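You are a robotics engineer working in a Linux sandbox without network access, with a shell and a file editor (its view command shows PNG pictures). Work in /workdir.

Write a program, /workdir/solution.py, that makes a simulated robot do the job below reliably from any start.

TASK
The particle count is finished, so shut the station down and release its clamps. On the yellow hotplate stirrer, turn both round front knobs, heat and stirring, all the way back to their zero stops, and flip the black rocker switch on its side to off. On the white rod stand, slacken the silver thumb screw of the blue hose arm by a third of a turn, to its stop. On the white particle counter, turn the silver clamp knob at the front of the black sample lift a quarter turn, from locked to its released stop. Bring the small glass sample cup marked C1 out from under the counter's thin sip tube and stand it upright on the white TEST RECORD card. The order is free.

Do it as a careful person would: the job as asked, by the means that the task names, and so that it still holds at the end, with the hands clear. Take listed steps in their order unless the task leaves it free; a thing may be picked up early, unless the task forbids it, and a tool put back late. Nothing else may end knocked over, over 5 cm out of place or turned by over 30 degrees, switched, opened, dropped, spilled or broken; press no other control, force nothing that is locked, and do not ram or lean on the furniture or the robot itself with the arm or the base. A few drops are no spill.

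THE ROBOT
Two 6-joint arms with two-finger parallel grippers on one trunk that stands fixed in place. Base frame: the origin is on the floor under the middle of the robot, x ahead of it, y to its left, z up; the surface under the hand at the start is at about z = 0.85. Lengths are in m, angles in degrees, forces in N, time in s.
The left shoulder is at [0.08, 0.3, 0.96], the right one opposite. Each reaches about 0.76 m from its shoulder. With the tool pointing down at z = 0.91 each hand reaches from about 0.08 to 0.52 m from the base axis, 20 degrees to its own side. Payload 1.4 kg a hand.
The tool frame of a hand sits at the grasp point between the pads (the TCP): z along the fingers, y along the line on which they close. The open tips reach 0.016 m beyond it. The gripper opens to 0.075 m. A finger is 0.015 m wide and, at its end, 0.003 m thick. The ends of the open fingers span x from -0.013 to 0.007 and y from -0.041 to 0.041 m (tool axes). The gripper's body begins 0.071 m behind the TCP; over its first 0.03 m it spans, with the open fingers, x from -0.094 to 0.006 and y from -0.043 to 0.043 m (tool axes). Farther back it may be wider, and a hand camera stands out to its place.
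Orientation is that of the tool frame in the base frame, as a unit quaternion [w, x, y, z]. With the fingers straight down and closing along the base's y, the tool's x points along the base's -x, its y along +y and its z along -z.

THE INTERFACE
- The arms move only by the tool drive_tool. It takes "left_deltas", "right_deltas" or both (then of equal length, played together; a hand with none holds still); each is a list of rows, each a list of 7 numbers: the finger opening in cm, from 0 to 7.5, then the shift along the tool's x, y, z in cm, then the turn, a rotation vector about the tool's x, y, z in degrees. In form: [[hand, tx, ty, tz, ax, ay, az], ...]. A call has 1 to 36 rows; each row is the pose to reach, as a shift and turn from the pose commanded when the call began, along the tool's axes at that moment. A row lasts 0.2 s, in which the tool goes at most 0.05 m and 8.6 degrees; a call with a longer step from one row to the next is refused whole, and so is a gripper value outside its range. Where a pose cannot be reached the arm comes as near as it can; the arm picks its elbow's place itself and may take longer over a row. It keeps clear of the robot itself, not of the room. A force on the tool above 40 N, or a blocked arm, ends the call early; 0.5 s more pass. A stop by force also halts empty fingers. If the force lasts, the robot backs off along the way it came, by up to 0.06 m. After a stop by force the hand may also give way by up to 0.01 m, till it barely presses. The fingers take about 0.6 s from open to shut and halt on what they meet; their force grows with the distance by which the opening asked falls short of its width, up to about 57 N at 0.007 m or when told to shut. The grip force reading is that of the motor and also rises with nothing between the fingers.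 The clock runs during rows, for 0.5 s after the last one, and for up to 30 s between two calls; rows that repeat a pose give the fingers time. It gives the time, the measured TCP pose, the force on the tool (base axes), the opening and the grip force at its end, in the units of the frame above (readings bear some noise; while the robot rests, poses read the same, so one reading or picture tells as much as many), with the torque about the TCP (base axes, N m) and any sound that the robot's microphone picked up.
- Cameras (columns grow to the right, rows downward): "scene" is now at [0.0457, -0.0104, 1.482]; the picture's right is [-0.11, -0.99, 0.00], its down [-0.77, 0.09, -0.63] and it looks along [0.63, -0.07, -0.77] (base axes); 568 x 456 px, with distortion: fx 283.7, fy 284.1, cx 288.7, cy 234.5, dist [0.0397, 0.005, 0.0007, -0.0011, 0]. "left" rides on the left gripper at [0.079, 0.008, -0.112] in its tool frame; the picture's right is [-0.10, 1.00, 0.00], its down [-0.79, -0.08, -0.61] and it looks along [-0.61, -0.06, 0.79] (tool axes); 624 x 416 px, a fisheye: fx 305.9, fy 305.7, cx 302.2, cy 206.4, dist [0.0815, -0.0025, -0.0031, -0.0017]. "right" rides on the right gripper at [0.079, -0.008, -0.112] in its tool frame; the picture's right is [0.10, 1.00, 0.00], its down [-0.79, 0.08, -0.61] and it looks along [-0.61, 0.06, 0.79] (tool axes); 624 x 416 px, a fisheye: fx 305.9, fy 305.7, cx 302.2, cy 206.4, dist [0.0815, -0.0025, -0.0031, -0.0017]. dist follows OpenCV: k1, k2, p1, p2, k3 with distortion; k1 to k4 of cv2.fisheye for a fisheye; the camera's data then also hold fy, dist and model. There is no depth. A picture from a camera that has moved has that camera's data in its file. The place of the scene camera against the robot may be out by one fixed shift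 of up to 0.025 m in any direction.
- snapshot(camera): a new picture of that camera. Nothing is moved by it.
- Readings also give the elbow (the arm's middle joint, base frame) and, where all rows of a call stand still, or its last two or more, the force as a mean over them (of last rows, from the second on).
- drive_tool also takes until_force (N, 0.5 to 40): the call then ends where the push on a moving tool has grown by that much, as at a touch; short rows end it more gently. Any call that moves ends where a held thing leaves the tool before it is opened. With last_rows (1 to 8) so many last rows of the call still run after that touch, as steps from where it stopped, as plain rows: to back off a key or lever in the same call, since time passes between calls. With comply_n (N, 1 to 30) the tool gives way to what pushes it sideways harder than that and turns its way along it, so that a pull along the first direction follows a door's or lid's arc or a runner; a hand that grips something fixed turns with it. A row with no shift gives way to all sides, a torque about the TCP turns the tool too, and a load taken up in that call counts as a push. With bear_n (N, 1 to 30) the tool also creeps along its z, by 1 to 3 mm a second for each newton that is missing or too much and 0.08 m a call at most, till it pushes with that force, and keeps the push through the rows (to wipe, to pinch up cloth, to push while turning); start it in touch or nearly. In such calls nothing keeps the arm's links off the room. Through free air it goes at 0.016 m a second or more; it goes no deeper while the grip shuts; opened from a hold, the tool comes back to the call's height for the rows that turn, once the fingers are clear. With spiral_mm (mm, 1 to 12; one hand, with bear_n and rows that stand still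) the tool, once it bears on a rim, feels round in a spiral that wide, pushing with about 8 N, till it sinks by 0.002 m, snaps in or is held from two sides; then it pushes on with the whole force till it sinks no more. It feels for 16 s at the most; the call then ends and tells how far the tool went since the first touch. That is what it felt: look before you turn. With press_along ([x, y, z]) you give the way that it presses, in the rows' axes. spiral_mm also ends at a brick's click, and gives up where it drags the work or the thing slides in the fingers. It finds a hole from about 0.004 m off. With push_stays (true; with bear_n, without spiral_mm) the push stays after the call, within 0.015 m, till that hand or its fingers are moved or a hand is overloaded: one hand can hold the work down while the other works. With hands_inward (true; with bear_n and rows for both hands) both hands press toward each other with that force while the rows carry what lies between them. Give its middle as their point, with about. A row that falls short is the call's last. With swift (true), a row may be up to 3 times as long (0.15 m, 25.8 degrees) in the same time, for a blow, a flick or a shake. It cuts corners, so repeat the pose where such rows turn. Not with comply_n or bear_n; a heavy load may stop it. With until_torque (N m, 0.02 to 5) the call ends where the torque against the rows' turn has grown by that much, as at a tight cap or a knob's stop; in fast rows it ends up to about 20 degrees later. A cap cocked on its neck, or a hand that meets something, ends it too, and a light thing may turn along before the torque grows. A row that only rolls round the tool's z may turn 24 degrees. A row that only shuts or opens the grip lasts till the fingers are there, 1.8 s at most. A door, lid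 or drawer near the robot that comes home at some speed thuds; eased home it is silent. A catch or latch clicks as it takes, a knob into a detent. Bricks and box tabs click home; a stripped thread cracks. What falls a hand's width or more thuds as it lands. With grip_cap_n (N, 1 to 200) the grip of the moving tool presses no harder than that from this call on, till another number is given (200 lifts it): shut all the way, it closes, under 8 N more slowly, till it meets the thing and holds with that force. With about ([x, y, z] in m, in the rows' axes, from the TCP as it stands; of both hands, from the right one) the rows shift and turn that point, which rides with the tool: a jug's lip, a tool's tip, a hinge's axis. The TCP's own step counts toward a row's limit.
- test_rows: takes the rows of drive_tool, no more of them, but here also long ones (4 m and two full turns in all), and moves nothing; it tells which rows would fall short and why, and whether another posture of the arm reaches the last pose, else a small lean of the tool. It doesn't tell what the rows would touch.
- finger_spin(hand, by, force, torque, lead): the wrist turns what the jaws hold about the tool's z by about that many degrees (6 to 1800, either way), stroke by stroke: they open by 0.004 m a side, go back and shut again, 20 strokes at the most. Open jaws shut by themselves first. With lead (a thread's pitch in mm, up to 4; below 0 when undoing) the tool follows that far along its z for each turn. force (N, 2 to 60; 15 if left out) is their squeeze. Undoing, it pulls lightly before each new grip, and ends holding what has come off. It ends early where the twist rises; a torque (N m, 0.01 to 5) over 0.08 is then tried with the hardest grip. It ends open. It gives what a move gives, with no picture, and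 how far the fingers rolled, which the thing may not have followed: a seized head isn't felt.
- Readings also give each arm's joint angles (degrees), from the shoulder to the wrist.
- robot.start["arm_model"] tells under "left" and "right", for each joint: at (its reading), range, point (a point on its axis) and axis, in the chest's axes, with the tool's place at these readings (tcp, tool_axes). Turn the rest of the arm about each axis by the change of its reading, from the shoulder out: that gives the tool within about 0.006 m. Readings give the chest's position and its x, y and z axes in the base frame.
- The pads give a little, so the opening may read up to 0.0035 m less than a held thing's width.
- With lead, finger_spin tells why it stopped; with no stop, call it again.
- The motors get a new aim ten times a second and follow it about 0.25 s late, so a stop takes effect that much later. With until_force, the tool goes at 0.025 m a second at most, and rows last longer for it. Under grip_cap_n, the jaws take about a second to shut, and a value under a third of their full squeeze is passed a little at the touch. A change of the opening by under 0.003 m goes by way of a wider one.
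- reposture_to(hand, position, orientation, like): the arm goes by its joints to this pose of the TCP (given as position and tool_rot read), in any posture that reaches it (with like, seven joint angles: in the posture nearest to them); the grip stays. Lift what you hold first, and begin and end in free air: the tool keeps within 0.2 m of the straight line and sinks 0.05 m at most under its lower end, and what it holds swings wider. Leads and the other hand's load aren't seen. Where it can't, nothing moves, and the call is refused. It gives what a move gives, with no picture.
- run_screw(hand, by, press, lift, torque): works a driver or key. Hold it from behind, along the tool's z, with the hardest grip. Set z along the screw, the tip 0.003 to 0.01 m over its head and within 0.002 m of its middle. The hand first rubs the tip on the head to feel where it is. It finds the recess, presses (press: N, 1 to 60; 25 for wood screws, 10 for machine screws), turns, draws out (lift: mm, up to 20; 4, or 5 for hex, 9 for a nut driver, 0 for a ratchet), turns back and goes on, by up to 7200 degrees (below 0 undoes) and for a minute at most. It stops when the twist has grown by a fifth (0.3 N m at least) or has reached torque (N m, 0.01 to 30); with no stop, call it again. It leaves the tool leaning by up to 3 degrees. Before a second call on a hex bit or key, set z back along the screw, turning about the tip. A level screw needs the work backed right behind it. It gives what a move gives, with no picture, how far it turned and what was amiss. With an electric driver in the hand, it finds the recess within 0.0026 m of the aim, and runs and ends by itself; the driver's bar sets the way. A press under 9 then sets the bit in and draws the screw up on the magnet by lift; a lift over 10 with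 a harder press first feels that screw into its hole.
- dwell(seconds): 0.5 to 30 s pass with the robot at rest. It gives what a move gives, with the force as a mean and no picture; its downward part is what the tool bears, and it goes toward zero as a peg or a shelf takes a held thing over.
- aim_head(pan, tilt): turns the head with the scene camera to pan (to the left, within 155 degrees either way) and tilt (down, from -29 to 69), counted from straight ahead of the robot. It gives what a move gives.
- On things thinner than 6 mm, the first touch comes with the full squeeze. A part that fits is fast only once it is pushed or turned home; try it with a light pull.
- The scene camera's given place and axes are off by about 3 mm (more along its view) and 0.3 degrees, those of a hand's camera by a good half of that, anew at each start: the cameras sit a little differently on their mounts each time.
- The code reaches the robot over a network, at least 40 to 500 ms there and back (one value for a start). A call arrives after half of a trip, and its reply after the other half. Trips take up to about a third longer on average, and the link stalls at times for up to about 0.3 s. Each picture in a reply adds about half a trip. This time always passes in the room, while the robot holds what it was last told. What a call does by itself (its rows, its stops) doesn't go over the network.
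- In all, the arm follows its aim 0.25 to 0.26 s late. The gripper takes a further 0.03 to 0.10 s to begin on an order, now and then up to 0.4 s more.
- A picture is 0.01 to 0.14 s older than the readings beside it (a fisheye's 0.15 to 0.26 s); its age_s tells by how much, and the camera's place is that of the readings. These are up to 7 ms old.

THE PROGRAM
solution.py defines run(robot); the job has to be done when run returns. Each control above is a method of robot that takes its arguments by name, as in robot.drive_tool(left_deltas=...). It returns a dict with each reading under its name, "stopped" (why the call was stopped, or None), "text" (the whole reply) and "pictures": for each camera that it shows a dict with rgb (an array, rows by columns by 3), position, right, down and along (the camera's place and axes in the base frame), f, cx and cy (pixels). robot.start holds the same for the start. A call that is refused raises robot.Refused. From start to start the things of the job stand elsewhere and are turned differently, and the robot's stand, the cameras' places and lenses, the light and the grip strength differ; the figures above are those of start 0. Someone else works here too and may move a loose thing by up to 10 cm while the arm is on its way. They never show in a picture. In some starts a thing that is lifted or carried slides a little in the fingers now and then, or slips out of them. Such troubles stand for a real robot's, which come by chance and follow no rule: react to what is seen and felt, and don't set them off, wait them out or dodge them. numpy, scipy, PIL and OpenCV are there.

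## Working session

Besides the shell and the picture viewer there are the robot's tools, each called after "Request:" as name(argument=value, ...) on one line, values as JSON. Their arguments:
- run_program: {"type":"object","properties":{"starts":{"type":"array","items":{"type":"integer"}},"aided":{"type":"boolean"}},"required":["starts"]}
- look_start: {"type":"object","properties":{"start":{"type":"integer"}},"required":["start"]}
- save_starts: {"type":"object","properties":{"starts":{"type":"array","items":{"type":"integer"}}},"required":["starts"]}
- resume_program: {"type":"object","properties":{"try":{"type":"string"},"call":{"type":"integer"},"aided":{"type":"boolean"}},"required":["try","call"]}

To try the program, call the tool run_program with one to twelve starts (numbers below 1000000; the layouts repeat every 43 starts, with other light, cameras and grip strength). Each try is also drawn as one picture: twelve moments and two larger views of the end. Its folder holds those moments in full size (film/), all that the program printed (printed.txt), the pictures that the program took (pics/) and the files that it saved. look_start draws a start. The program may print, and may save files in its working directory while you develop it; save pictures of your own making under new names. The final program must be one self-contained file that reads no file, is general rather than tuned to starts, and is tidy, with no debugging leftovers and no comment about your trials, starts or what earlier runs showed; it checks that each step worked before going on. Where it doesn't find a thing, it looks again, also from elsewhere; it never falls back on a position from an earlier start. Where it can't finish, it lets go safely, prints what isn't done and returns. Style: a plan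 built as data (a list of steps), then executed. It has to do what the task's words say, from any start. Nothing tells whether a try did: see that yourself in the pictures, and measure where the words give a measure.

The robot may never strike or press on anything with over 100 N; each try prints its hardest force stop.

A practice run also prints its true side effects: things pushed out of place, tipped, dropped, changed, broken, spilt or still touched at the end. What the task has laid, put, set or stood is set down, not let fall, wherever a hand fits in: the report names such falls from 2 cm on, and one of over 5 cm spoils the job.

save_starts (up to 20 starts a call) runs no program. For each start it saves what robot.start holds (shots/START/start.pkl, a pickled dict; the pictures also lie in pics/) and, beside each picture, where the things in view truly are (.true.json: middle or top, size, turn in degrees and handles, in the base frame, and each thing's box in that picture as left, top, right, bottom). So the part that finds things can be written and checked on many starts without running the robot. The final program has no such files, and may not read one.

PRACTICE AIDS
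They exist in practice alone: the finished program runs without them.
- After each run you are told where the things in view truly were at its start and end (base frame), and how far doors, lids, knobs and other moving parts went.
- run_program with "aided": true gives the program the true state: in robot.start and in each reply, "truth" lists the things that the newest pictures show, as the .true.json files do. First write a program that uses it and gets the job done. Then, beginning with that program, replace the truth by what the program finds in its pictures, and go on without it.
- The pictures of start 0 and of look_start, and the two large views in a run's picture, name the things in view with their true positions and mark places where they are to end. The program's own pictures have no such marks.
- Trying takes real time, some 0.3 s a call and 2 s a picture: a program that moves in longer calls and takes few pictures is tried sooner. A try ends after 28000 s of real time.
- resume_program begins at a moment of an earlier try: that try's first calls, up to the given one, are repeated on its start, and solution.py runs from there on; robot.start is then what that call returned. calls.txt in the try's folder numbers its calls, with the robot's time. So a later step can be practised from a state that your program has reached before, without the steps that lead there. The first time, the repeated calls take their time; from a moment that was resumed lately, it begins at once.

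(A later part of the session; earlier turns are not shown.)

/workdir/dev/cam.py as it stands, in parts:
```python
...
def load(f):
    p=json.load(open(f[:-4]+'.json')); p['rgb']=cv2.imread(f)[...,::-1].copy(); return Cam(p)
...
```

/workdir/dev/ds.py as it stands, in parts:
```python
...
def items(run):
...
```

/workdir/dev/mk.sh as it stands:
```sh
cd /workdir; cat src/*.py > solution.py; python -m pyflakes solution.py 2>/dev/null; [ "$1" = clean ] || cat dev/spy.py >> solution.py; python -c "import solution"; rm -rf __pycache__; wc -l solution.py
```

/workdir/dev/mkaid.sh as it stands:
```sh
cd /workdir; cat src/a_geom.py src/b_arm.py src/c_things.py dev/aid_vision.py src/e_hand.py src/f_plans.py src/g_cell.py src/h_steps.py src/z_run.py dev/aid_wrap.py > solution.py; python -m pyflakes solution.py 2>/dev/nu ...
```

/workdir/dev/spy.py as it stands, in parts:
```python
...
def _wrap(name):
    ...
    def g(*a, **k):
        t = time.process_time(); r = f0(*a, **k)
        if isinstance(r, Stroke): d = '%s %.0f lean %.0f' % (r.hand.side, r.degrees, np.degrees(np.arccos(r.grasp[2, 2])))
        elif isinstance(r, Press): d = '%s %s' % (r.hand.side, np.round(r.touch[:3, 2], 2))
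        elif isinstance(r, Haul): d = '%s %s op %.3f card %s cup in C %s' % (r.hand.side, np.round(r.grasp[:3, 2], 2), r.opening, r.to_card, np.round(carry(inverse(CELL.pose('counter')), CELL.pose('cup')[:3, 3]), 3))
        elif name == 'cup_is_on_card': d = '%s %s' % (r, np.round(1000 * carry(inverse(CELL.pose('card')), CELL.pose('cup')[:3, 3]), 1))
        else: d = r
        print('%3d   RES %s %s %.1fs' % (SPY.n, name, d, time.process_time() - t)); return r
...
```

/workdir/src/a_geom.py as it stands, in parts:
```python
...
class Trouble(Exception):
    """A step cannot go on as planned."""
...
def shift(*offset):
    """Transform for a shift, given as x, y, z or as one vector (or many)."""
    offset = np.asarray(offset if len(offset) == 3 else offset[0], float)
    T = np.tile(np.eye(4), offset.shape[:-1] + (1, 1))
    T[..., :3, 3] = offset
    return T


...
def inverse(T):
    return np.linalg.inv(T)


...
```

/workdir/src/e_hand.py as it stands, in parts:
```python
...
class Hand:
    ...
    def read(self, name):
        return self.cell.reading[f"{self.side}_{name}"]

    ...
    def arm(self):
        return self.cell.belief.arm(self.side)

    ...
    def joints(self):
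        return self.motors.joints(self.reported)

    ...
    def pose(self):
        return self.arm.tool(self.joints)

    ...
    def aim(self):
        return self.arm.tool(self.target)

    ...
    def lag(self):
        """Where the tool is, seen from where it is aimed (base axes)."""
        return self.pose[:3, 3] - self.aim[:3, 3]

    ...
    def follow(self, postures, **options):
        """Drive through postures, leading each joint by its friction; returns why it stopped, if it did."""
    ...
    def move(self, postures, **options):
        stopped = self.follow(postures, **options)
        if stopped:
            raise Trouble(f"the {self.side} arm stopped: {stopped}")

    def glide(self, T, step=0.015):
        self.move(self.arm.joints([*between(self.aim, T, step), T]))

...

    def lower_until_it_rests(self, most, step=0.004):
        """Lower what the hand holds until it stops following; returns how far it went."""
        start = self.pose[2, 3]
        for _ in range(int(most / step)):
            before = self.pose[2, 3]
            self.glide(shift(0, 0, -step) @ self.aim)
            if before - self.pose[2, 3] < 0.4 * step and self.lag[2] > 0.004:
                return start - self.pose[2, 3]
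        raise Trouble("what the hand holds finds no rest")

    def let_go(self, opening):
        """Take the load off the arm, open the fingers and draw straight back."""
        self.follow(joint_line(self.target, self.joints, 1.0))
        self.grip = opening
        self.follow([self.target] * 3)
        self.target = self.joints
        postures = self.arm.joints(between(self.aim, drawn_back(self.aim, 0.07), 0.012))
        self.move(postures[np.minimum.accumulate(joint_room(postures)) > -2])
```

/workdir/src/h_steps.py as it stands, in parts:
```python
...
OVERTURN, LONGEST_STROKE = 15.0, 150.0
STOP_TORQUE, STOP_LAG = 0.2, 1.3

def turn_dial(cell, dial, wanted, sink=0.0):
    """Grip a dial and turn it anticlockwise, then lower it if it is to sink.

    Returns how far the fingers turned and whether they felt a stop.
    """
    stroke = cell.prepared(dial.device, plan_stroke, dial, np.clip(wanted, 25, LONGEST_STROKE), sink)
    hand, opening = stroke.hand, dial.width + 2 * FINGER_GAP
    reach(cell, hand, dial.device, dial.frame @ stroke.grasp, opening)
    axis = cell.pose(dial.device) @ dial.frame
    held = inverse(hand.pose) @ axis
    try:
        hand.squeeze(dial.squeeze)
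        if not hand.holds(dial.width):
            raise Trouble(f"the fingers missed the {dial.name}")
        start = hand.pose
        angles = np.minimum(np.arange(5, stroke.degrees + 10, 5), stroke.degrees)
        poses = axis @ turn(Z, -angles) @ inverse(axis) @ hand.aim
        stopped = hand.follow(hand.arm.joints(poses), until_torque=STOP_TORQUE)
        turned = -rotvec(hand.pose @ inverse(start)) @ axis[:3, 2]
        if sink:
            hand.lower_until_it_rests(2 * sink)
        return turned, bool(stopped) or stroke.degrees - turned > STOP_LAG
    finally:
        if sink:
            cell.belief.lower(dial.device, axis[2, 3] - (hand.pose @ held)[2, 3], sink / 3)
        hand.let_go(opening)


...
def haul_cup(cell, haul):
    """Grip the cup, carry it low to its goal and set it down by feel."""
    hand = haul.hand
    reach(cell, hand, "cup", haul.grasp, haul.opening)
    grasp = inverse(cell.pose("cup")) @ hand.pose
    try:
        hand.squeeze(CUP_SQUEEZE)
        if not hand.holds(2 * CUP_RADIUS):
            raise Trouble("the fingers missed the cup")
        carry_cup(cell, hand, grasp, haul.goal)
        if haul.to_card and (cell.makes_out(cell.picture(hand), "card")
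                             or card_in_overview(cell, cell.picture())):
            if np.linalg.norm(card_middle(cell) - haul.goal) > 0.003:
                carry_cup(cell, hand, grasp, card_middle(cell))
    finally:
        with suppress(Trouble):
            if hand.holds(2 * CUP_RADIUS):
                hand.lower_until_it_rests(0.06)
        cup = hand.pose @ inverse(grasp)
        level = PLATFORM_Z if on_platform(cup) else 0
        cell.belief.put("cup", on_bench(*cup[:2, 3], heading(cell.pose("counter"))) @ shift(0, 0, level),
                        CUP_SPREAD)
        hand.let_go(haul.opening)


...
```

```bash
cd /workdir && cat > dev/tr.py <<'EOF'
import pickle,sys,numpy as np
L=pickle.load(open(sys.argv[1]+'/log.pkl','rb'))
ns=[int(a) for a in sys.argv[2:]]
for e in L:
    if e['kind']!='fit' and e['n'] in ns:
        print(e['n'],e['kind'],e['where'])
        print('   ',e['out']['text'][:400].replace('\n',' | '))
        for t in e['out'].get('truth') or []:
            print('     ',{k:v for k,v in t.items() if k not in('box',)})
EOF
python dev/tr.py runs/010_start86 24 | cut -c1-900; ls runs/010_start86; sed -n 20,28p runs/010_start86/calls.txt | cut -c1-200
```

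```text
24 drive_tool zero_knob>turn_dial
    time: 53.1 | left_position: [0.5423, 0.1933, 0.9105] | left_tool_rot: [0.198, -0.471, 0.853, -0.108] | left_wrist_force: [-3.5, 0.6, -1.6] | left_ft_torque: [-0.09, -0.01, -0.05] | left_opening: 0.0315 | left_grasp_force: 16.9 | left_joint angles: [9.2, 31.1, 0.0, 83.9, 39.2, 94.2, 66.0] | left_elbow: [0.2144, 0.2756, 1.1883] | right_position: [0.248, -0.3892, 1.0496] | right_tool_rot: [0.416, 0.202, 0.882, -0.092] | r
      {'name': 'heat knob', 'centre': [0.548, 0.191, 0.901], 'handles': [[0.547, 0.191, 0.902]], 'moves': 'turns', 'axis': [0.46, 0.02, -0.89], 'pivot': [0.551, 0.192, 0.893], 'now': 2.6, 'shut_open': [0.0, 270.0]}
      {'name': 'stirring knob', 'centre': [0.551, 0.107, 0.901], 'handles': [[0.551, 0.107, 0.902]], 'moves': 'turns', 'axis': [0.46, 0.02, -0.89], 'pivot': [0.555, 0.108, 0.893], 'now': 135.0, 'shut_open': [0.0, 270.0]}
      {'name': 'stirrer power switch', 'centre': [0.675, 0.261, 0.902], 'handles': [[0.674, 0.264, 0.902]], 'moves': 'turns', 'axis': [0.0, 0.0, 1.0], 'pivot': [0.675, 0.259, 0.902], 'now': 13.0, 'shut_open': [-13.0, 13.0]}
      {'name': 'arm thumb screw', 'centre': [0.655, -0.008, 1.152], 'handles': [[0.654, -0.008, 1.152]], 'moves': 'turns', 'axis': [-1.0, 0.0, 0.0], 'pivot': [0.67, -0.008, 1.152], 'now': 0.0, 'shut_open': [0.0, 120.0]}
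      {'name': 'lift clamp knob', 'centre': [0.543, -0.394, 0.902], 'handles': [[0.541, -0.394, 0.902]], 'moves': 'turns', 'axis': [-1.0, 0.0, 0.0], 'pivot': [0.565, -0.394, 0.902], 'now': 0.0, 'shut_open': [0.0, 90.0]}
      {'name': 'sample cup', 'centre': [0.573, -0.287, 0.892], 'size': [0.057, 0.056, 0.036], 'yaw': -170.0, 'tilt': 0, 'foot_top_z': [0.874, 0.91]}
      {'name': 'test record card', 'centre': [0.43, -0.197, 0.851], 'size': [0.127, 0.076, 0.002], 'yaw': 148.0, 'tilt': 0, 'foot_top_z': [0.85, 0.852]}
      {'name': 'hotplate stirrer', 'centre': [0.699, 0.156, 0.9], 'size': [0.206, 0.346, 0.1], 'yaw': -87.0, 'tilt': 0, 'foot_top_z': [0.85, 0.95]}
      {'name': 'big beaker', 'centre': [0.726, 0.166, 1.03], 'size': [0.108, 0.105, 0.159], 'yaw': -38.0, 'tilt': 0, 'foot_top_z': [0.95, 1.109]}
      {'name': 'tube stand', 'centre': [0.755, -0.048, 1.21], 'size': [0.15, 0.245, 0.72], 'yaw': -90.0, 'tilt': 0, 'foot_top_z': [0.85, 1.57]}
      {'name': 'blue hose arm', 'centre': [0.686, 0.025, 1.165], 'handles': [[0.688, 0.059, 1.181]], 'moves': 'turns', 'axis': [0.0, 0.0, 1.0], 'pivot': [0.682, -0.028, 1.155], 'now': 0.0, 'shut_open': [0.0, 110.0]}
      {'name': 'boss sleeve', 'centre': [0.682, -0.028, 1.155], 'moves': 'slides', 'axis': [0.0, 0.0, 1.0], 'now': -0.0, 'shut_open': [-0.25, 0.3]}
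      {'name': 'control key', 'centre': [0.513, -0.542, 0.873], 'handles': [[0.513, -0.542, 0.875]], 'moves': 'slides', 'axis': [0.1, 0.01, -0.99], 'now': -0.0, 'shut_open': [0.0, 0.003]}
      {'name': 'function key', 'centre': [0.516, -0.563, 0.873], 'handles': [[0.515, -0.563, 0.875]], 'moves': 'slides', 'axis': [0.1, 0.01, -0.99], 'now': -0.0, 'shut_open': [0.0, 0.003]}
      {'name': 'shift key', 'centre': [0.533, -0.549, 0.874], 'handles': [[0.533, -0.549, 0.877]], 'moves': 'slides', 'axis': [0.1, 0.01, -0.99], 'now': -0.0, 'shut_open': [0.0, 0.003]}
      {'name': 'system key', 'centre': [0.518, -0.582, 0.873], 'handles': [[0.518, -0.582, 0.875]], 'moves': 'slides', 'axis': [0.1, 0.01, -0.99], 'now': -0.0, 'shut_open': [0.0, 0.003]}
calls.txt
film
film.png
log.pkl
pics
printed.txt
solution.py
20 38.6 s drive_tool
21 39.7 s drive_tool
22 40.9 s drive_tool
23 44.4 s drive_tool
24 53.1 s drive_tool
25 54.1 s drive_tool
26 55.6 s drive_tool
27 57.5 s drive_tool
28 60.5 s drive_tool
```

```bash
cd /workdir && for r in runs/009_start10 runs/009_start29; do grep -i -n "screw" $r/printed.txt | cut -c1-200 | head -30; done; grep -n "settle" runs/010_start86/printed.txt | sed 's/  */ /g' | cut -c1-170 | sed -n 1,14p
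```

```text
83: 96  131.7 l slacken_screw>inspect>travel                 lag [ 2.2 -1.7 -4.6] rot [-0.4  0.2  0.1] op 74.8 F [12.1, -5.4, 5.8] M [0.04, 0.12, 0.06]
86:100  144.9 r slacken_screw>turn_once>travel               lag [-1.   0.1 -2.1] rot [-0.3  0.2 -0.4] op 47.1 F [-5.5, -2.8, 0.9] M [-0.06, 0.06, -0.05]
94:110  156.0 r slacken_screw>turn_once>squeeze              lag [ 0.2 -4.2  2.8] rot [ 1.1 -1.1  0.1] op 24.4 F [1.2, 1.4, 0.2] M [0.02, -0.09, -0.05]
95:111  157.4 r run>slacken_screw>turn_once                  lag [ 0.2 -5.3  4.7] rot [ 1.5 -0.2  0. ] op 24.3 F [6.4, 3.0, 1.4] M [0.11, -0.07, -0.18]
96:112  158.8 r run>slacken_screw>turn_once                  lag [ 0.4 -5.8  6.8] rot [1.9 0.  0.1] op 24.3 F [8.2, 2.9, -0.6] M [0.16, -0.09, -0.08]
97:113  160.2 r run>slacken_screw>turn_once                  lag [ 1.2 -6.7  6.1] rot [1.8 0.6 0.1] op 24.3 F [2.1, 0.6, -1.6] M [0.09, -0.27, -0.09]
98:114  161.5 r run>slacken_screw>turn_once                  lag [ 2.5 -5.4  0.4] rot [ 0.5  0.8 -0.1] op 24.3 F [-7.8, -4.1, -2.0] M [0.09, -0.3, 0.0]
102:118  170.0 r slacken_screw>inspect>travel                 lag [-2.2  0.1 10.4] rot [-0.3 -1.4  0.1] op 74.9 F [-1.1, -1.3, -1.0] M [0.0, -0.05, 0.03]
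104:121  173.8 r slacken_screw>turn_once>travel               lag [-1.5 -2.4 -2.7] rot [0.1 0.2 0.2] op 47.2 F [-1.9, -2.6, 3.3] M [-0.01, 0.1, 0.07]
113:132  186.1 r slacken_screw>turn_once>squeeze              lag [-0.6 -1.1  2.1] rot [ 0.5  0.1 -0.1] op 24.5 F [0.6, 0.4, 0.6] M [0.01, -0.15, -0.02]
114:133  187.5 r run>slacken_screw>turn_once                  lag [ 0.  -3.6  2.4] rot [ 1.5 -0.1  0.5] op 24.5 F [7.6, 4.8, -0.1] M [0.14, -0.06, -0.11]
115:134  188.9 r run>slacken_screw>turn_once                  lag [-0.3 -5.2  3.9] rot [1.7 0.4 0.6] op 24.5 F [7.4, 3.8, -0.8] M [0.14, -0.12, -0.12]
116:135  190.2 r run>slacken_screw>turn_once                  lag [-0.7 -5.8  5.6] rot [1.9 0.7 0.5] op 24.5 F [4.0, 2.4, -0.8] M [0.11, -0.27, -0.11]
117:136  191.6 r run>slacken_screw>turn_once                  lag [-0.4 -6.9  8.3] rot [2.  1.2 0.3] op 24.5 F [3.1, 0.4, -1.6] M [0.11, -0.37, -0.17]
118:137  192.9 r run>slacken_screw>turn_once                  lag [-0.2 -6.8 10.4] rot [2.1 1.5 1.8] op 24.5 F [4.3, 1.9, -0.8] M [0.32, -0.15, -0.04]
119:138  194.3 r run>slacken_screw>turn_once                  lag [-0.1 -7.4 10.2] rot [1.7 1.7 1.7] op 24.4 F [-8.6, -3.7, -0.9] M [0.31, -0.01, -0.05]
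123:142  203.2 r slacken_screw>inspect>travel                 lag [-2.1 -1.7  7.3] rot [ 0.1 -0.8  0.2] op 75.1 F [-0.6, -0.1, -0.2] M [-0.02, 0.01, 0.03]
125:145  208.9 r slacken_screw>turn_once>travel               lag [ 1.3  0.5 -8. ] rot [ 0.9 -0.3 -0.3] op 46.8 F [4.0, 1.3, 0.5] M [-0.11, 0.07, 0.02]
134:156  221.0 r slacken_screw>turn_once>squeeze              lag [-0.2 -1.3 10.2] rot [-1.4  0.   1. ] op 24.4 F [6.3, 2.6, -0.4] M [0.07, -0.2, -0.07]
135:157  222.3 r run>slacken_screw>turn_once                  lag [-0.7 -1.2 10. ] rot [-1.3 -0.5  2.3] op 24.7 F [-3.6, -1.5, -0.1] M [0.29, 0.11, 0.0]
136:158  223.7 r run>slacken_screw>turn_once                  lag [-1.7 -2.  11.8] rot [-1.4 -0.8  2.5] op 24.5 F [5.4, 1.4, 0.7] M [0.28, 0.14, 0.0]
69: 82  144.9 l slacken_screw>inspect>travel                 lag [-1.8 -0.7  0.4] rot [-0.2  0.1  0.1] op 75.2 F [0.6, 0.6, 0.1] M [0.05, 0.03, -0.08]
71: 85  149.0 l slacken_screw>turn_once>travel               lag [ 1.9  0.6 -1. ] rot [-0.   0.3 -0.3] op 48.1 F [-1.3, 0.0, 2.0] M [-0.01, 0.16, 0.04]
78: 94  161.1 l slacken_screw>turn_once>squeeze              lag [ 0.5  3.3 -0.9] rot [-0.6 -0.3 -0. ] op 24.7 F [-3.3, 0.8, 0.0] M [0.1, -0.1, 0.07]
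79: 95  162.8 l run>slacken_screw>turn_once                  lag [ 0.1  2.9 -0.2] rot [-0.5  0.1  0.6] op 24.7 F [0.9, -0.5, -0.6] M [0.05, -0.13, -0.03]
80: 96  164.4 l run>slacken_screw>turn_once                  lag [-0.2  2.2 -0.9] rot [-0.4  0.1  0.3] op 24.7 F [4.3, -1.7, 1.9] M [0.03, -0.03, 0.01]
81: 97  166.0 l run>slacken_screw>turn_once                  lag [-0.6  1.4 -4.9] rot [-0.3  0.6  0.5] op 24.7 F [-0.5, -0.1, -0.6] M [-0.01, -0.06, 0.08]
82: 98  167.6 l run>slacken_screw>turn_once                  lag [-0.9  0.2 -7.5] rot [-0.6  1.   0.7] op 24.7 F [1.2, -1.1, -0.6] M [0.04, -0.13, -0.02]
86:102  175.1 l slacken_screw>inspect>travel                 lag [-0.  -0.3  2. ] rot [-0.4 -0.6 -0.1] op 74.8 F [1.4, 1.0, -1.7] M [-0.07, -0.06, -0.03]
88:105  179.5 l slacken_screw>turn_once>travel               lag [-1.2  0.  -3.5] rot [0.7 0.4 0. ] op 46.9 F [-0.2, 0.5, 1.5] M [-0.02, 0.09, -0.08]
94:113  190.4 l slacken_screw>turn_once>squeeze              lag [0.9 1.6 1.7] rot [-0.5  0.3  0.1] op 24.3 F [-1.7, 1.0, 0.0] M [0.05, 0.01, -0.01]
95:114  192.0 l run>slacken_screw>turn_once                  lag [0.6 1.4 2. ] rot [-0.3  0.2  1. ] op 24.3 F [-0.3, -0.2, -1.1] M [0.07, -0.09, -0.11]
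96:115  193.7 l run>slacken_screw>turn_once                  lag [1.  1.2 1.3] rot [-0.4  0.2  1. ] op 24.3 F [1.9, -0.1, -0.1] M [0.1, -0.05, -0.14]
97:116  195.3 l run>slacken_screw>turn_once                  lag [0.7 1.1 0.7] rot [-0.2  0.3  0.8] op 24.3 F [4.8, -0.2, -0.2] M [0.08, -0.03, -0.06]
98:117  196.9 l run>slacken_screw>turn_once                  lag [ 0.5 -0.4 -0.2] rot [-0.3  0.2  0.6] op 24.3 F [5.0, -1.0, 2.8] M [0.1, 0.15, -0.11]
99:118  198.5 l run>slacken_screw>turn_once                  lag [0.9 1.9 0.3] rot [-0.3 -0.   2.4] op 24.3 F [-1.6, 0.0, 3.2] M [0.34, 0.03, -0.08]
100:119  200.1 l run>slacken_screw>turn_once                  lag [ 0.8  1.7 -0.1] rot [-0.3  0.   2.7] op 24.4 F [-0.8, 0.3, 2.0] M [0.42, 0.11, 0.04]
104:123  208.5 l slacken_screw>inspect>travel                 lag [-0.5 -0.4  1. ] rot [-0.3 -0.7 -0.4] op 74.9 F [0.5, 0.4, -3.0] M [0.0, -0.07, -0.02]
106:126  214.5 l slacken_screw>turn_once>travel               lag [-0.3 -0.2 -2.4] rot [ 0.8 -0.1  0.1] op 46.4 F [0.2, 0.6, 2.1] M [-0.03, 0.08, -0.04]
116:138  230.2 l slacken_screw>turn_once>squeeze              lag [0.5 0.6 2.4] rot [-0.5  0.  -0.1] op 24.3 F [-3.0, 1.0, 0.1] M [-0.01, -0.12, -0.07]
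117:139  231.8 l run>slacken_screw>turn_once                  lag [0.5 1.  2.8] rot [-0.3 -0.   2. ] op 24.3 F [-1.4, -0.4, -2.5] M [0.31, -0.03, -0.03]
118:140  233.4 l run>slacken_screw>turn_once                  lag [0.5 0.8 3.1] rot [-0.3 -0.2  2.1] op 24.4 F [-1.4, 0.5, -0.1] M [0.39, 0.23, -0.08]
17: 13 30.1 l zero_knob>turn_dial>reach>settle>glide lag [-0.6 -0.5 1.6] rot [-0.1 0.4 0.1] op 56.2 F [-0.7, -0.6, 2.2] M [0.05, 0.02, 0.03] z 0.9417
19: 16 33.8 l zero_knob>turn_dial>reach>settle>glide lag [ 0.4 0.1 -2.1] rot [ 0.3 -0.4 0.2] op 56.2 F [-4.4, 0.7, -0.7] M [0.04, -0.03, 0.01] z 0.9297
20: 17 34.9 l zero_knob>turn_dial>reach>settle>glide lag [ 1.1 -0.8 1.8] rot [-0.1 -0.2 -0. ] op 56.2 F [-2.6, 2.2, -1.3] M [-0.04, 0.0, -0.02] z 0.9336
21: 18 36.0 l zero_knob>turn_dial>reach>settle>glide lag [-1.1 -0. -2. ] rot [ 0. 0.3 -0.2] op 56.2 F [2.9, -0.8, 1.6] M [-0.03, 0.03, -0.04] z 0.9299
22: 19 37.1 l zero_knob>turn_dial>reach>settle>glide lag [ 0.6 0. -0. ] rot [ 0.1 -0.3 0. ] op 56.2 F [-3.3, 0.1, -1.6] M [0.02, -0.04, 0.04] z 0.9318
23: 20 38.6 l zero_knob>turn_dial>reach>settle>glide lag [1. 0.3 2.7] rot [-0.3 -0.2 0.1] op 56.2 F [-1.9, 0.4, 1.1] M [0.0, 0.01, -0.05] z 0.9159
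24: 21 39.7 l zero_knob>turn_dial>reach>settle>glide lag [ 0.7 -0.5 2.3] rot [-0.4 -0.1 -0.2] op 56.2 F [-1.1, 0.7, 1.4] M [0.0, 0.05, -0.02] z 0.9155
25: 22 40.9 l zero_knob>turn_dial>reach>settle>glide lag [ 0.1 0.4 -0.3] rot [ 0.2 0.1 -0.1] op 56.2 F [-0.4, -0.1, 1.6] M [0.04, -0.05, 0.01] z 0.9129
42: 37 75.3 l zero_knob>turn_dial>reach>settle>glide lag [0.5 0.5 3.8] rot [-0.3 0. -0.1] op 56.9 F [-2.3, 0.7, 1.0] M [0.05, 0.01, 0.02] z 0.9435
44: 40 79.0 l zero_knob>turn_dial>reach>settle>glide lag [-0.5 0.2 -1.6] rot [ 0. 0.4 -0.1] op 56.9 F [2.4, -0.7, 1.8] M [0.06, 0.04, 0.04] z 0.9300
45: 41 80.5 l zero_knob>turn_dial>reach>settle>glide lag [-1.7 -0.2 -0.7] rot [ 0.4 -0. 0.2] op 56.9 F [-4.9, 2.2, -0.2] M [0.01, 0.0, 0.04] z 0.9123
46: 42 81.5 l zero_knob>turn_dial>reach>settle>glide lag [ 1.4 -0.9 0.5] rot [-0. -0.4 0. ] op 56.9 F [-6.2, 3.1, -1.0] M [-0.01, 0.05, 0.05] z 0.9135
47: 43 82.7 l zero_knob>turn_dial>reach>settle>glide lag [ 0.8 -0.1 -0.6] rot [-0.2 -0.2 -0.1] op 56.9 F [2.0, -1.8, 1.3] M [-0.02, -0.01, 0.0] z 0.9124
61: 55 110.7 l zero_knob>turn_dial>reach>settle>glide lag [-0.6 1. 2.5] rot [-0.3 -0. -0.1] op 56.2 F [-1.1, -0.3, 2.0] M [0.05, 0.06, 0.07] z 0.9421
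```

```bash
cd /workdir && python - <<'EOF'
import re
p='src/h_steps.py'; s=open(p).read()
s=s.replace("STOP_TORQUE, STOP_LAG = 0.2, 1.3","STOP_LAG = 1.3")
s=s.replace("""        stopped = hand.follow(hand.arm.joints(poses), until_torque=STOP_TORQUE)
""","""        hand.move(hand.arm.joints(poses))
""")
s=s.replace("""            hand.lower_until_it_rests(2 * sink)
        return turned, bool(stopped) or stroke.degrees - turned > STOP_LAG""","""            hand.lower_until_it_rests(axis[2, 3] - sink + hand.pose[2, 3] - (hand.pose @ held)[2, 3])
        return turned, stroke.degrees - turned > STOP_LAG""")
s=s.replace("""                hand.lower_until_it_rests(0.06)
""","""                hand.lower_until_it_rests(haul.goal[2] + hand.pose[2, 3] - (hand.pose @ inverse(grasp))[2, 3])
""")
open(p,'w').write(s)
p='src/e_hand.py'; s=open(p).read()
a=s.index("    def lower_until_it_rests"); b=s.index("    def let_go")
s=s[:a]+'''    def lower_until_it_rests(self, expected_z, step=0.003):
        """Lower what the hand holds until it stops following; the tool should be at about
        `expected_z` then."""
        while self.aim[2, 3] > expected_z - 0.03:
            before = self.pose[2, 3]
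            self.glide(shift(0, 0, -step) @ self.aim)
            stalled = before - self.pose[2, 3] < 0.4 * step
            if stalled and (self.pose[2, 3] < expected_z + 0.003 or self.lag[2] > 0.006):
                return
        raise Trouble("what the hand holds finds no rest")

'''+s[b:]
open(p,'w').write(s)
p='dev/spy.py'; s=open(p).read()
s=s.replace("""        elif name == 'cup_is_on_card'""","""        elif name == 'turn_dial': d = '%s %.1f %s' % (a[1].name, r[0], r[1])
        elif name == 'cup_is_on_card'""")
open(p,'w').write(s)
EOF
sh dev/mk.sh
```

```text
1824 solution.py
```

Request:
run_program(starts=[87,96,48,57], aided=true)

```text
start 87: the program ran to its end; ended at 1395 s after 664 calls; force stops 0; side effects: none; picture: runs/011_start87/film.png
truly, at the start (base frame, m): heat knob middle [0.558, -0.499, 0.901], turned to 120.0 degrees (shut 0.0, open 270.0); stirring knob middle [0.501, -0.561, 0.901], turned to 135.0 degrees (shut 0.0, open 270.0); stirrer power switch middle [0.697, -0.54, 0.902], turned to 13.0 degrees (shut -13.0, open 13.0); arm thumb screw middle [0.493, -0.717, 1.152], turned to 0.0 degrees (shut 0.0, open 120.0); lift clamp knob middle [0.141, -0.91, 0.902], turned to 0.0 degrees (shut 0.0, open 90.0); sample cup middle [0.209, -0.864, 0.892], turned -146.0 degrees; test record card middle [0.216, -0.66, 0.851], turned -62.0 degrees; sample lift middle [0.199, -0.909, 0.884], slid to -0.0 (shut 0.0, open 0.035); tube stand middle [0.535, -0.815, 1.21], turned -135.0 degrees; control key middle [0.015, -0.993, 0.873], slid to -0.0 (shut 0.0, open 0.003); shift key middle [0.024, -1.012, 0.874], slid to -0.0 (shut 0.0, open 0.003); caps lock key middle [0.042, -1.02, 0.876], slid to -0.0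 (shut 0.0, open 0.003); tab key middle [0.059, -1.03, 0.878], slid to -0.0 (shut 0.0, open 0.003); function key middle [0.002, -1.01, 0.873], slid to -0.0 (shut 0.0, open 0.003); grave key middle [0.076, -1.038, 0.88], slid to -0.0 (shut 0.0, open 0.003); one key middle [0.065, -1.053, 0.88], slid to -0.0 (shut 0.0, open 0.003)
truly, at the end (base frame, m): heat knob middle [0.558, -0.499, 0.901], turned to 0.1 degrees (shut 0.0, open 270.0); stirring knob middle [0.501, -0.561, 0.901], turned to 0.0 degrees (shut 0.0, open 270.0); stirrer power switch middle [0.697, -0.54, 0.902], turned to 13.0 degrees (shut -13.0, open 13.0); arm thumb screw middle [0.493, -0.716, 1.084], turned to 120.0 degrees (shut 0.0, open 120.0); lift clamp knob middle [0.141, -0.91, 0.902], turned to 89.7 degrees (shut 0.0, open 90.0); sample cup middle [0.209, -0.864, 0.892], turned -146.0 degrees; test record card middle [0.216, -0.66, 0.851], turned -62.0 degrees; blue hose arm middle [0.538, -0.714, 1.097], turned to -0.0 degrees (shut 0.0, open 110.0)
truly, parts that move: heat knob turns from 0 (shut) to 270 (open) degrees: 120 at the start, -0 to 120.4 on the way, 0.1 at the end; stirring knob turns from 0 (shut) to 270 (open) degrees: 135 at the start, -0 to 135.3 on the way, 0 at the end; stirrer power switch turns from -13 (shut) to 13 (open) degrees: 13 at the start, 13 to 13 on the way, 13 at the end; arm thumb screw turns from 0 (shut) to 120 (open) degrees: 0 at the start, 0 to 120 on the way, 120 at the end; lift clamp knob turns from 0 (shut) to 90 (open) degrees: 0 at the start, 0 to 90 on the way, 89.7 at the end; sample lift slides from 0 (shut) to 35 (open) mm: -0 at the start, -0 to -0 on the way, -0 at the end; control key slides from 0 (shut) to 3 (open) mm: -0 at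 the start, -0 to -0 on the way, -0 at the end; shift key slides from 0 (shut) to 3 (open) mm: -0 at the start, -0 to -0 on the way, -0 at the end

start 96: the program ran to its end; ended at 465 s after 233 calls; force stops 1, the hardest at 40 N; side effects: none; picture: runs/011_start96/film.png
truly, at the start (base frame, m): heat knob middle [0.648, 0.191, 0.901], turned to 120.0 degrees (shut 0.0, open 270.0); stirring knob middle [0.651, 0.107, 0.901], turned to 135.0 degrees (shut 0.0, open 270.0); arm thumb screw middle [0.755, -0.008, 1.152], turned to 0.0 degrees (shut 0.0, open 120.0); lift clamp knob middle [0.643, -0.394, 0.902], turned to 0.0 degrees (shut 0.0, open 90.0); sample cup middle [0.667, -0.278, 0.892], turned 152.0 degrees; test record card middle [0.533, 0.028, 0.851], turned -44.0 degrees; sample lift middle [0.684, -0.352, 0.884], slid to -0.0 (shut 0.0, open 0.035); control key middle [0.613, -0.542, 0.873], slid to -0.0 (shut 0.0, open 0.003); function key middle [0.616, -0.563, 0.873], slid to -0.0 (shut 0.0, open 0.003); shift key middle [0.633, -0.549, 0.874], slid to -0.0 (shut 0.0, open 0.003); caps lock key middle [0.651, -0.541, 0.876], slid to -0.0 (shut 0.0, open 0.003); system key middle [0.618, -0.582, 0.873], slid to -0.0 (shut 0.0, open 0.003); tab key middle [0.67, -0.537, 0.878], slid to -0.0 (shut 0.0, open 0.003); letter z key middle [0.637, -0.579, 0.874], slid to -0.0 (shut 0.0, open 0.003); grave key middle [0.688, -0.53, 0.88], slid to -0.0 (shut 0.0, open 0.003); letter a key middle [0.654, -0.567, 0.876], slid to -0.0 (shut 0.0, open 0.003)
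truly, at the end (base frame, m): heat knob middle [0.648, 0.191, 0.901], turned to 0.1 degrees (shut 0.0, open 270.0); stirring knob middle [0.651, 0.107, 0.901], turned to 0.2 degrees (shut 0.0, open 270.0); arm thumb screw middle [0.757, -0.004, 1.078], turned to 120.0 degrees (shut 0.0, open 120.0); lift clamp knob middle [0.643, -0.394, 0.902], turned to 90.0 degrees (shut 0.0, open 90.0); sample cup middle [0.533, 0.028, 0.87], turned 151.0 degrees; test record card middle [0.533, 0.028, 0.851], turned -44.0 degrees; control key middle [0.613, -0.542, 0.873], slid to -0.0 (shut 0.0, open 0.003); function key middle [0.616, -0.563, 0.873], slid to -0.0 (shut 0.0, open 0.003); shift key middle [0.633, -0.549, 0.874], slid to -0.0 (shut 0.0, open 0.003); system key middle [0.618, -0.582, 0.873], slid to -0.0 (shut 0.0, open 0.003)
truly, parts that move: heat knob turns from 0 (shut) to 270 (open) degrees: 120 at the start, -0 to 120 on the way, 0.1 at the end; stirring knob turns from 0 (shut) to 270 (open) degrees: 135 at the start, -0 to 135 on the way, 0.2 at the end; arm thumb screw turns from 0 (shut) to 120 (open) degrees: 0 at the start, 0 to 120 on the way, 120 at the end; lift clamp knob turns from 0 (shut) to 90 (open) degrees: 0 at the start, 0 to 90 on the way, 90 at the end; sample lift slides from 0 (shut) to 35 (open) mm: -0 at the start, -0 to -0 on the way, -0 at the end; control key slides from 0 (shut) to 3 (open) mm: -0 at the start, -0 to -0 on the way, -0 at the end; function key slides from 0 (shut) to 3 (open) mm: -0 at the start, -0 to -0 on the way, -0 at the end; shift key slides from 0 (shut) to 3 (open) mm: -0 at the start, -0 to -0 on the way, -0 at the end

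start 48: the program ran to its end; ended at 316 s after 199 calls; force stops 0; side effects: none; picture: runs/011_start48/film.png
truly, at the start (base frame, m): heat knob middle [0.648, 0.241, 0.901], turned to 120.0 degrees (shut 0.0, open 270.0); stirring knob middle [0.651, 0.157, 0.901], turned to 135.0 degrees (shut 0.0, open 270.0); arm thumb screw middle [0.755, 0.042, 1.152], turned to 0.0 degrees (shut 0.0, open 120.0); lift clamp knob middle [0.643, -0.344, 0.902], turned to 0.0 degrees (shut 0.0, open 90.0); sample cup middle [0.662, -0.251, 0.892], turned -137.0 degrees; test record card middle [0.567, -0.137, 0.851], turned -174.0 degrees; sample lift middle [0.684, -0.302, 0.884], slid to -0.0 (shut 0.0, open 0.035); control key middle [0.613, -0.492, 0.873], slid to -0.0 (shut 0.0, open 0.003); function key middle [0.616, -0.513, 0.873], slid to -0.0 (shut 0.0, open 0.003); shift key middle [0.633, -0.499, 0.874], slid to -0.0 (shut 0.0, open 0.003); caps lock key middle [0.651, -0.491, 0.876], slid to -0.0 (shut 0.0, open 0.003); system key middle [0.618, -0.532, 0.873], slid to -0.0 (shut 0.0, open 0.003); tab key middle [0.67, -0.487, 0.878], slid to -0.0 (shut 0.0, open 0.003); letter z key middle [0.637, -0.529, 0.874], slid to -0.0 (shut 0.0, open 0.003); alt key middle [0.621, -0.55, 0.873], slid to -0.0 (shut 0.0, open 0.003); letter a key middle [0.654, -0.517, 0.876], slid to -0.0 (shut 0.0, open 0.003)
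truly, at the end (base frame, m): heat knob middle [0.648, 0.241, 0.901], turned to 0.0 degrees (shut 0.0, open 270.0); stirring knob middle [0.651, 0.157, 0.901], turned to 0.0 degrees (shut 0.0, open 270.0); stirrer power switch middle [0.776, 0.311, 0.902], turned to -11.6 degrees (shut -13.0, open 13.0); arm thumb screw middle [0.755, 0.042, 1.084], turned to 119.9 degrees (shut 0.0, open 120.0); lift clamp knob middle [0.643, -0.344, 0.902], turned to 90.0 degrees (shut 0.0, open 90.0); sample cup middle [0.57, -0.133, 0.87], turned -135.0 degrees; test record card middle [0.568, -0.137, 0.851], turned -174.0 degrees; control key middle [0.613, -0.492, 0.873], slid to -0.0 (shut 0.0, open 0.003); function key middle [0.616, -0.513, 0.873], slid to -0.0 (shut 0.0, open 0.003); system key middle [0.618, -0.532, 0.873], slid to -0.0 (shut 0.0, open 0.003); shift key middle [0.633, -0.499, 0.874], slid to -0.0 (shut 0.0, open 0.003); alt key middle [0.621, -0.55, 0.873], slid to -0.0 (shut 0.0, open 0.003)
truly, parts that move: heat knob turns from 0 (shut) to 270 (open) degrees: 120 at the start, -0 to 120 on the way, 0 at the end; stirring knob turns from 0 (shut) to 270 (open) degrees: 135 at the start, -0 to 135 on the way, 0 at the end; arm thumb screw turns from 0 (shut) to 120 (open) degrees: 0 at the start, 0 to 120 on the way, 119.9 at the end; lift clamp knob turns from 0 (shut) to 90 (open) degrees: 0 at the start, 0 to 90 on the way, 90 at the end; sample lift slides from 0 (shut) to 35 (open) mm: -0 at the start, -0 to -0 on the way, -0 at the end; control key slides from 0 (shut) to 3 (open) mm: -0 at the start, -0 to -0 on the way, -0 at the end; function key slides from 0 (shut) to 3 (open) mm: -0 at the start, -0 to -0 on the way, -0 at the end; shift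 key slides from 0 (shut) to 3 (open) mm: -0 at the start, -0 to -0 on the way, -0 at the end

start 57: the program ran to its end; ended at 298 s after 179 calls; force stops 0; side effects: none; picture: runs/011_start57/film.png
truly, at the start (base frame, m): heat knob middle [0.648, 0.141, 0.901], turned to 120.0 degrees (shut 0.0, open 270.0); stirring knob middle [0.651, 0.057, 0.901], turned to 135.0 degrees (shut 0.0, open 270.0); arm thumb screw middle [0.755, -0.058, 1.152], turned to 0.0 degrees (shut 0.0, open 120.0); lift clamp knob middle [0.643, -0.444, 0.902], turned to 0.0 degrees (shut 0.0, open 90.0); sample cup middle [0.661, -0.385, 0.892], turned -123.0 degrees; test record card middle [0.541, -0.132, 0.851], turned -110.0 degrees; sample lift middle [0.684, -0.402, 0.884], slid to -0.0 (shut 0.0, open 0.035); control key middle [0.613, -0.592, 0.873], slid to -0.0 (shut 0.0, open 0.003); shift key middle [0.633, -0.599, 0.874], slid to -0.0 (shut 0.0, open 0.003); function key middle [0.616, -0.613, 0.873], slid to -0.0 (shut 0.0, open 0.003); caps lock key middle [0.651, -0.591, 0.876], slid to -0.0 (shut 0.0, open 0.003); tab key middle [0.67, -0.587, 0.878], slid to -0.0 (shut 0.0, open 0.003); system key middle [0.618, -0.632, 0.873], slid to -0.0 (shut 0.0, open 0.003); grave key middle [0.688, -0.58, 0.88], slid to -0.0 (shut 0.0, open 0.003); letter z key middle [0.637, -0.629, 0.874], slid to -0.0 (shut 0.0, open 0.003); letter a key middle [0.654, -0.617, 0.876], slid to -0.0 (shut 0.0, open 0.003)
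truly, at the end (base frame, m): heat knob middle [0.648, 0.141, 0.901], turned to 0.1 degrees (shut 0.0, open 270.0); stirring knob middle [0.651, 0.057, 0.901], turned to 0.0 degrees (shut 0.0, open 270.0); arm thumb screw middle [0.757, -0.054, 1.078], turned to 119.7 degrees (shut 0.0, open 120.0); lift clamp knob middle [0.643, -0.444, 0.902], turned to 90.0 degrees (shut 0.0, open 90.0); sample cup middle [0.538, -0.13, 0.87], turned -123.0 degrees; test record card middle [0.542, -0.131, 0.851], turned -110.0 degrees
truly, parts that move: heat knob turns from 0 (shut) to 270 (open) degrees: 120 at the start, -0 to 120 on the way, 0.1 at the end; stirring knob turns from 0 (shut) to 270 (open) degrees: 135 at the start, -0 to 135.3 on the way, 0 at the end; arm thumb screw turns from 0 (shut) to 120 (open) degrees: 0 at the start, 0 to 120 on the way, 119.7 at the end; lift clamp knob turns from 0 (shut) to 90 (open) degrees: 0 at the start, 0 to 90 on the way, 90 at the end; sample lift slides from 0 (shut) to 35 (open) mm: -0 at the start, -0 to -0 on the way, -0 at the end; control key slides from 0 (shut) to 3 (open) mm: -0 at the start, -0 to -0 on the way, -0 at the end; shift key slides from 0 (shut) to 3 (open) mm: -0 at the start, -0 to -0 on the way, -0 at the end; function key slides from 0 (shut) to 3 (open) mm: -0 at the start, -0 to -0 on the way, -0 at the end
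```

```bash
cd /workdir && cat > dev/lg.sh <<'EOF'
grep "BAD\|TROUBLE\|STOPPED\|RES\|Not \|  ! " $1/printed.txt | sed 's/  */ /g' | cut -c1-${2:-170}
EOF
cat > dev/fin.py <<'EOF'
import pickle,sys,numpy as np
for run in sys.argv[1:]:
    L=pickle.load(open(run+'/log.pkl','rb')); T={}; H={}
    for e in L:
        if e['kind']!='fit':
            for t in e['out'].get('truth') or []:
                T[t['name']]=t
                if 'now' in t:
                    h=H.setdefault(t['name'],[])
                    if not h or abs(h[-1][1]-t['now'])>(0.002 if t['moves']=='slides' else 0.6): h.append((e['n'],t['now']))
    print(run)
    for k,h in H.items():
        if len(h)>1 or 'switch' in k: print('  ',k,h[:14], '...' if len(h)>14 else '', h[-1])
EOF
python dev/fin.py runs/011_*; sh dev/lg.sh runs/011_start87 | awk '{k=$0; sub(/^ *[0-9]+ /,"",k); sub(/[0-9.]+s$/,"",k); if(!(k in s)){s[k]=1; print}}' | head -70
```

```text
runs/011_start48
   heat knob [(1, 120.0), (20, -0.0)]  (20, -0.0)
   stirring knob [(1, 135.0), (45, -0.0)]  (45, -0.0)
   arm thumb screw [(1, 0.0), (86, 120.0)]  (86, 120.0)
   lift clamp knob [(1, 0.0), (184, 90.0)]  (184, 90.0)
   blue hose arm [(7, 0.0), (86, 1.3), (94, 2.0), (104, 1.2), (107, 0.5)]  (107, 0.5)
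   boss sleeve [(9, -0.0), (86, -0.0097), (87, -0.0143), (88, -0.0174), (89, -0.021), (90, -0.0258), (91, -0.0301), (92, -0.0328), (93, -0.0359), (94, -0.0399), (95, -0.0456), (97, -0.0498), (98, -0.0554), (99, -0.0586)] ... (109, -0.0674)
   stirrer power switch [(12, 13.0), (64, -9.0), (65, -11.6)]  (65, -11.6)
runs/011_start57
   heat knob [(1, 120.0), (20, -0.0)]  (20, -0.0)
   stirring knob [(1, 135.0), (45, -0.0)]  (45, -0.0)
   arm thumb screw [(1, 0.0), (81, 120.0)]  (81, 120.0)
   lift clamp knob [(1, 0.0), (163, 1.5), (164, 90.0)]  (164, 90.0)
   blue hose arm [(7, 0.0), (81, 1.4), (94, 2.0), (97, 3.0)]  (97, 3.0)
   stirrer power switch [(9, 13.0), (62, -4.4), (63, -7.2)]  (63, -7.2)
   boss sleeve [(12, -0.0), (81, -0.0179), (82, -0.0207), (83, -0.0235), (84, -0.0274), (85, -0.0301), (86, -0.0349), (87, -0.039), (89, -0.0428), (90, -0.0459), (91, -0.0527), (93, -0.0555), (95, -0.0621), (97, -0.0678)] ... (100, -0.0725)
runs/011_start87
   heat knob [(1, 120.0), (20, -0.0)]  (20, -0.0)
   stirring knob [(1, 135.0), (42, -0.0)]  (42, -0.0)
   stirrer power switch [(1, 13.0)]  (1, 13.0)
   arm thumb screw [(1, 0.0), (63, 120.0)]  (63, 120.0)
   lift clamp knob [(1, 0.0), (241, 90.0)]  (241, 90.0)
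   blue hose arm [(2, 0.0), (63, 2.3), (84, 1.5), (86, 0.7), (89, -0.0)]  (89, -0.0)
   boss sleeve [(9, -0.0), (63, -0.0134), (64, -0.0162), (65, -0.019), (66, -0.0219), (67, -0.0252), (68, -0.0286), (69, -0.0325), (70, -0.0352), (71, -0.0383), (72, -0.0408), (73, -0.0438), (74, -0.0474), (75, -0.0501)] ... (87, -0.0674)
runs/011_start96
   heat knob [(1, 120.0), (20, -0.0)]  (20, -0.0)
   stirring knob [(1, 135.0), (47, 132.2), (67, -0.0)]  (67, -0.0)
   arm thumb screw [(1, 0.0), (116, 84.5), (122, 85.2), (153, 120.0)]  (153, 120.0)
   lift clamp knob [(1, 0.0), (218, 90.0)]  (218, 90.0)
   blue hose arm [(7, 0.0), (116, 4.0), (117, 3.3), (121, 2.3), (127, 1.6), (129, 0.9)]  (129, 0.9)
   boss sleeve [(9, -0.0), (116, -0.0176), (117, -0.0227), (119, -0.0261), (120, -0.0306), (121, -0.0334), (122, -0.0408), (123, -0.0434), (124, -0.0459), (126, -0.0505), (127, -0.0541), (128, -0.0562), (129, -0.0618), (130, -0.0669)] ... (133, -0.0738)
   stirrer power switch [(12, 13.0), (94, -13.0)]  (94, -13.0)
 6 FIT scene stand BAD 0.24 29 m2 0.9 step [13.2 -3.4 2.4 -0.1 0.1 -0.3] n 17 1.2s
 9 RES pointer_angle 120.45944088894008 0.0s
 9 RES plan_stroke right 135 lean 0 0.1s
 23 RES turn_dial heat knob 133.0 True 1.8s
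 26 RES pointer_angle 0.17311161585959667 0.0s
 29 RES pointer_angle 134.05926863878395 0.0s
 29 RES plan_stroke right 149 lean 0 0.2s
 45 RES turn_dial stirring knob 147.5 True 3.1s
 48 RES pointer_angle 1.6533498077805007 0.0s
 48 TROUBLE the switch is out of reach @ switch_off>press_switch>prepared>plan_press
Not done: switch the hotplate off (the switch is out of reach)
 90 RES turn_dial thumb screw 132.9 True 2.2s
107 FIT right card BAD 0.13 29 m2 4.0 step [-16.3 9.1 -1.5 0.2 0.2 -0.7] n 1 0.6s
107 TROUBLE the card is not to be seen from the right hand @ move_cup>find_card>inspect>measure
110 FIT right card BAD 0.14 31 m2 2.9 step [ 10.6 -11.3 1.4 -0.2 -0.2 -0.4] n 1 0.4s
110 TROUBLE no good look at the card: the card is not to be seen from the right hand @ move_cup>find_card>inspect
117 FIT right card BAD 0.15 32 m2 0.2 step [-1.6 3.3 -0.4 0. 0. 0. ] n 1 0.7s
120 FIT right card BAD 0.13 29 m2 0.3 step [-3.9 4. -0.2 0. 0. -0.1] n 1 0.5s
124 FIT scene card BAD 0.41 41 m2 6.9 step [ 1.071e+02 -4.960e+01 2.900e+00 -0.000e+00 -1.000e-01 2.800e+00] n 48 2.5s
127 FIT scene card BAD 0.40 40 m2 2.7 step [ 37.4 -65.2 2. -0.1 -0. 1.3] n 48 3.2s
132 FIT scene card BAD 0.39 40 m2 3.3 step [ 30.8 -75.3 3.1 -0.1 -0. 1.8] n 48 3.3s
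135 FIT scene card BAD 0.00 0 m2 0.0 step [ 0. 0. -0. 0. 0. -0.] n 48 3.7s
135 TROUBLE the card is not found @ move_cup>find_card
142 FIT right card BAD 0.14 30 m2 0.2 step [-3.3 2.2 -0.3 0. 0. 0.2] n 1 0.5s
145 FIT right card BAD 0.13 29 m2 0.6 step [-7.5 -0.1 -0.3 0. 0.1 0.2] n 1 0.6s
149 FIT scene card BAD 0.40 41 m2 2.5 step [ 53.3 -47.3 3.6 -0.1 -0.1 2.4] n 48 4.5s
161 FIT right card BAD 0.14 31 m2 0.2 step [ 0.1 4.1 -0.3 0.1 -0. -0.6] n 1 0.6s
164 FIT right card BAD 0.13 28 m2 0.3 step [-1.8 3.3 -0.2 0.1 -0. -1.1] n 1 0.5s
168 FIT scene card BAD 0.40 39 m2 6.3 step [ 1.033e+02 -4.720e+01 6.400e+00 -1.000e-01 -1.000e-01 2.300e+00] n 48 4.4s
171 FIT scene card BAD 0.38 40 m2 6.3 step [ 1.018e+02 -4.850e+01 7.600e+00 -1.000e-01 -1.000e-01 2.700e+00] n 48 4.8s
176 FIT scene card BAD 0.41 40 m2 3.0 step [ 28.9 -72.6 5.5 -0.1 -0. 2.1] n 48 4.4s
179 FIT scene card BAD 0.12 8 m2 0.1 step [12.6 3.8 0.1 0. -0. 0.1] n 48 4.1s
186 FIT right card BAD 0.14 30 m2 0.8 step [-7.8 -3.3 -0.3 -0. 0.1 -0.8] n 1 0.7s
189 FIT right card BAD 0.12 26 m2 0.3 step [-4. 0.6 -0.1 0. 0. -1.1] n 1 0.8s
205 FIT right card BAD 0.14 31 m2 0.5 step [-2.4 5.8 -0.6 0.1 0. -0.6] n 1 0.4s
208 FIT right card BAD 0.14 31 m2 1.4 step [ 1.2 11.1 -0.2 0.1 -0. -0.8] n 1 0.4s
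212 FIT scene card BAD 0.42 41 m2 6.5 step [ 1.057e+02 -4.940e+01 6.700e+00 -1.000e-01 -2.000e-01 2.800e+00] n 48 4.7s
215 FIT scene card BAD 0.37 39 m2 6.4 step [ 1.055e+02 -5.060e+01 6.700e+00 -1.000e-01 -2.000e-01 2.700e+00] n 48 4.7s
220 FIT scene card BAD 0.41 43 m2 6.5 step [ 1.058e+02 -5.300e+01 7.700e+00 -1.000e-01 -1.000e-01 2.000e+00] n 48 4.7s
223 FIT scene card BAD 0.12 7 m2 0.1 step [-1.9 12.2 -1. 0. 0. 0.6] n 48 3.7s
Not done: stand the cup on the card (the card is not found)
223 RES plan_stroke right 105 lean 27 0.3s
244 RES turn_dial clamp knob 104.6 False 1.6s
247 RES star_angle 90.08354695641299 0.1s
247 RES plan_stroke right 25 lean 26 0.1s
260 RES turn_dial clamp knob 24.8 False 1.7s
263 RES star_angle 90.50127687149158 0.0s
279 RES turn_dial clamp knob 23.9 False 1.5s
282 RES star_angle 90.74543147443539 0.1s
300 RES turn_dial clamp knob 24.4 False 1.5s
303 RES star_angle 90.46448099997163 0.0s
322 RES star_angle 90.56901110829807 0.0s
339 RES star_angle 90.48060993835101 0.0s
339 TROUBLE it stands at 90 degrees @ release_clamp
354 RES turn_dial clamp knob 25.1 False 1.4s
357 RES star_angle 89.80367717838571 0.0s
372 RES turn_dial clamp knob 24.6 False 1.6s
375 RES star_angle 90.06368680757637 0.1s
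391 RES turn_dial clamp knob 24.1 False 1.3s
394 RES star_angle 90.27129786591006 0.1s
414 RES star_angle 90.54850218709421 0.1s
427 RES turn_dial clamp knob 24.5 False 1.3s
430 RES star_angle 90.34775055144775 0.1s
446 RES star_angle 90.62070376005745 0.0s
446 TROUBLE it stands at 91 degrees @ release_clamp
462 RES star_angle 90.22142109177359 0.1s
475 RES turn_dial clamp knob 25.0 False 1.4s
478 RES star_angle 90.10135974889572 0.1s
498 RES star_angle 90.1513956463009 0.1s
514 RES turn_dial clamp knob 23.7 True 1.3s
```

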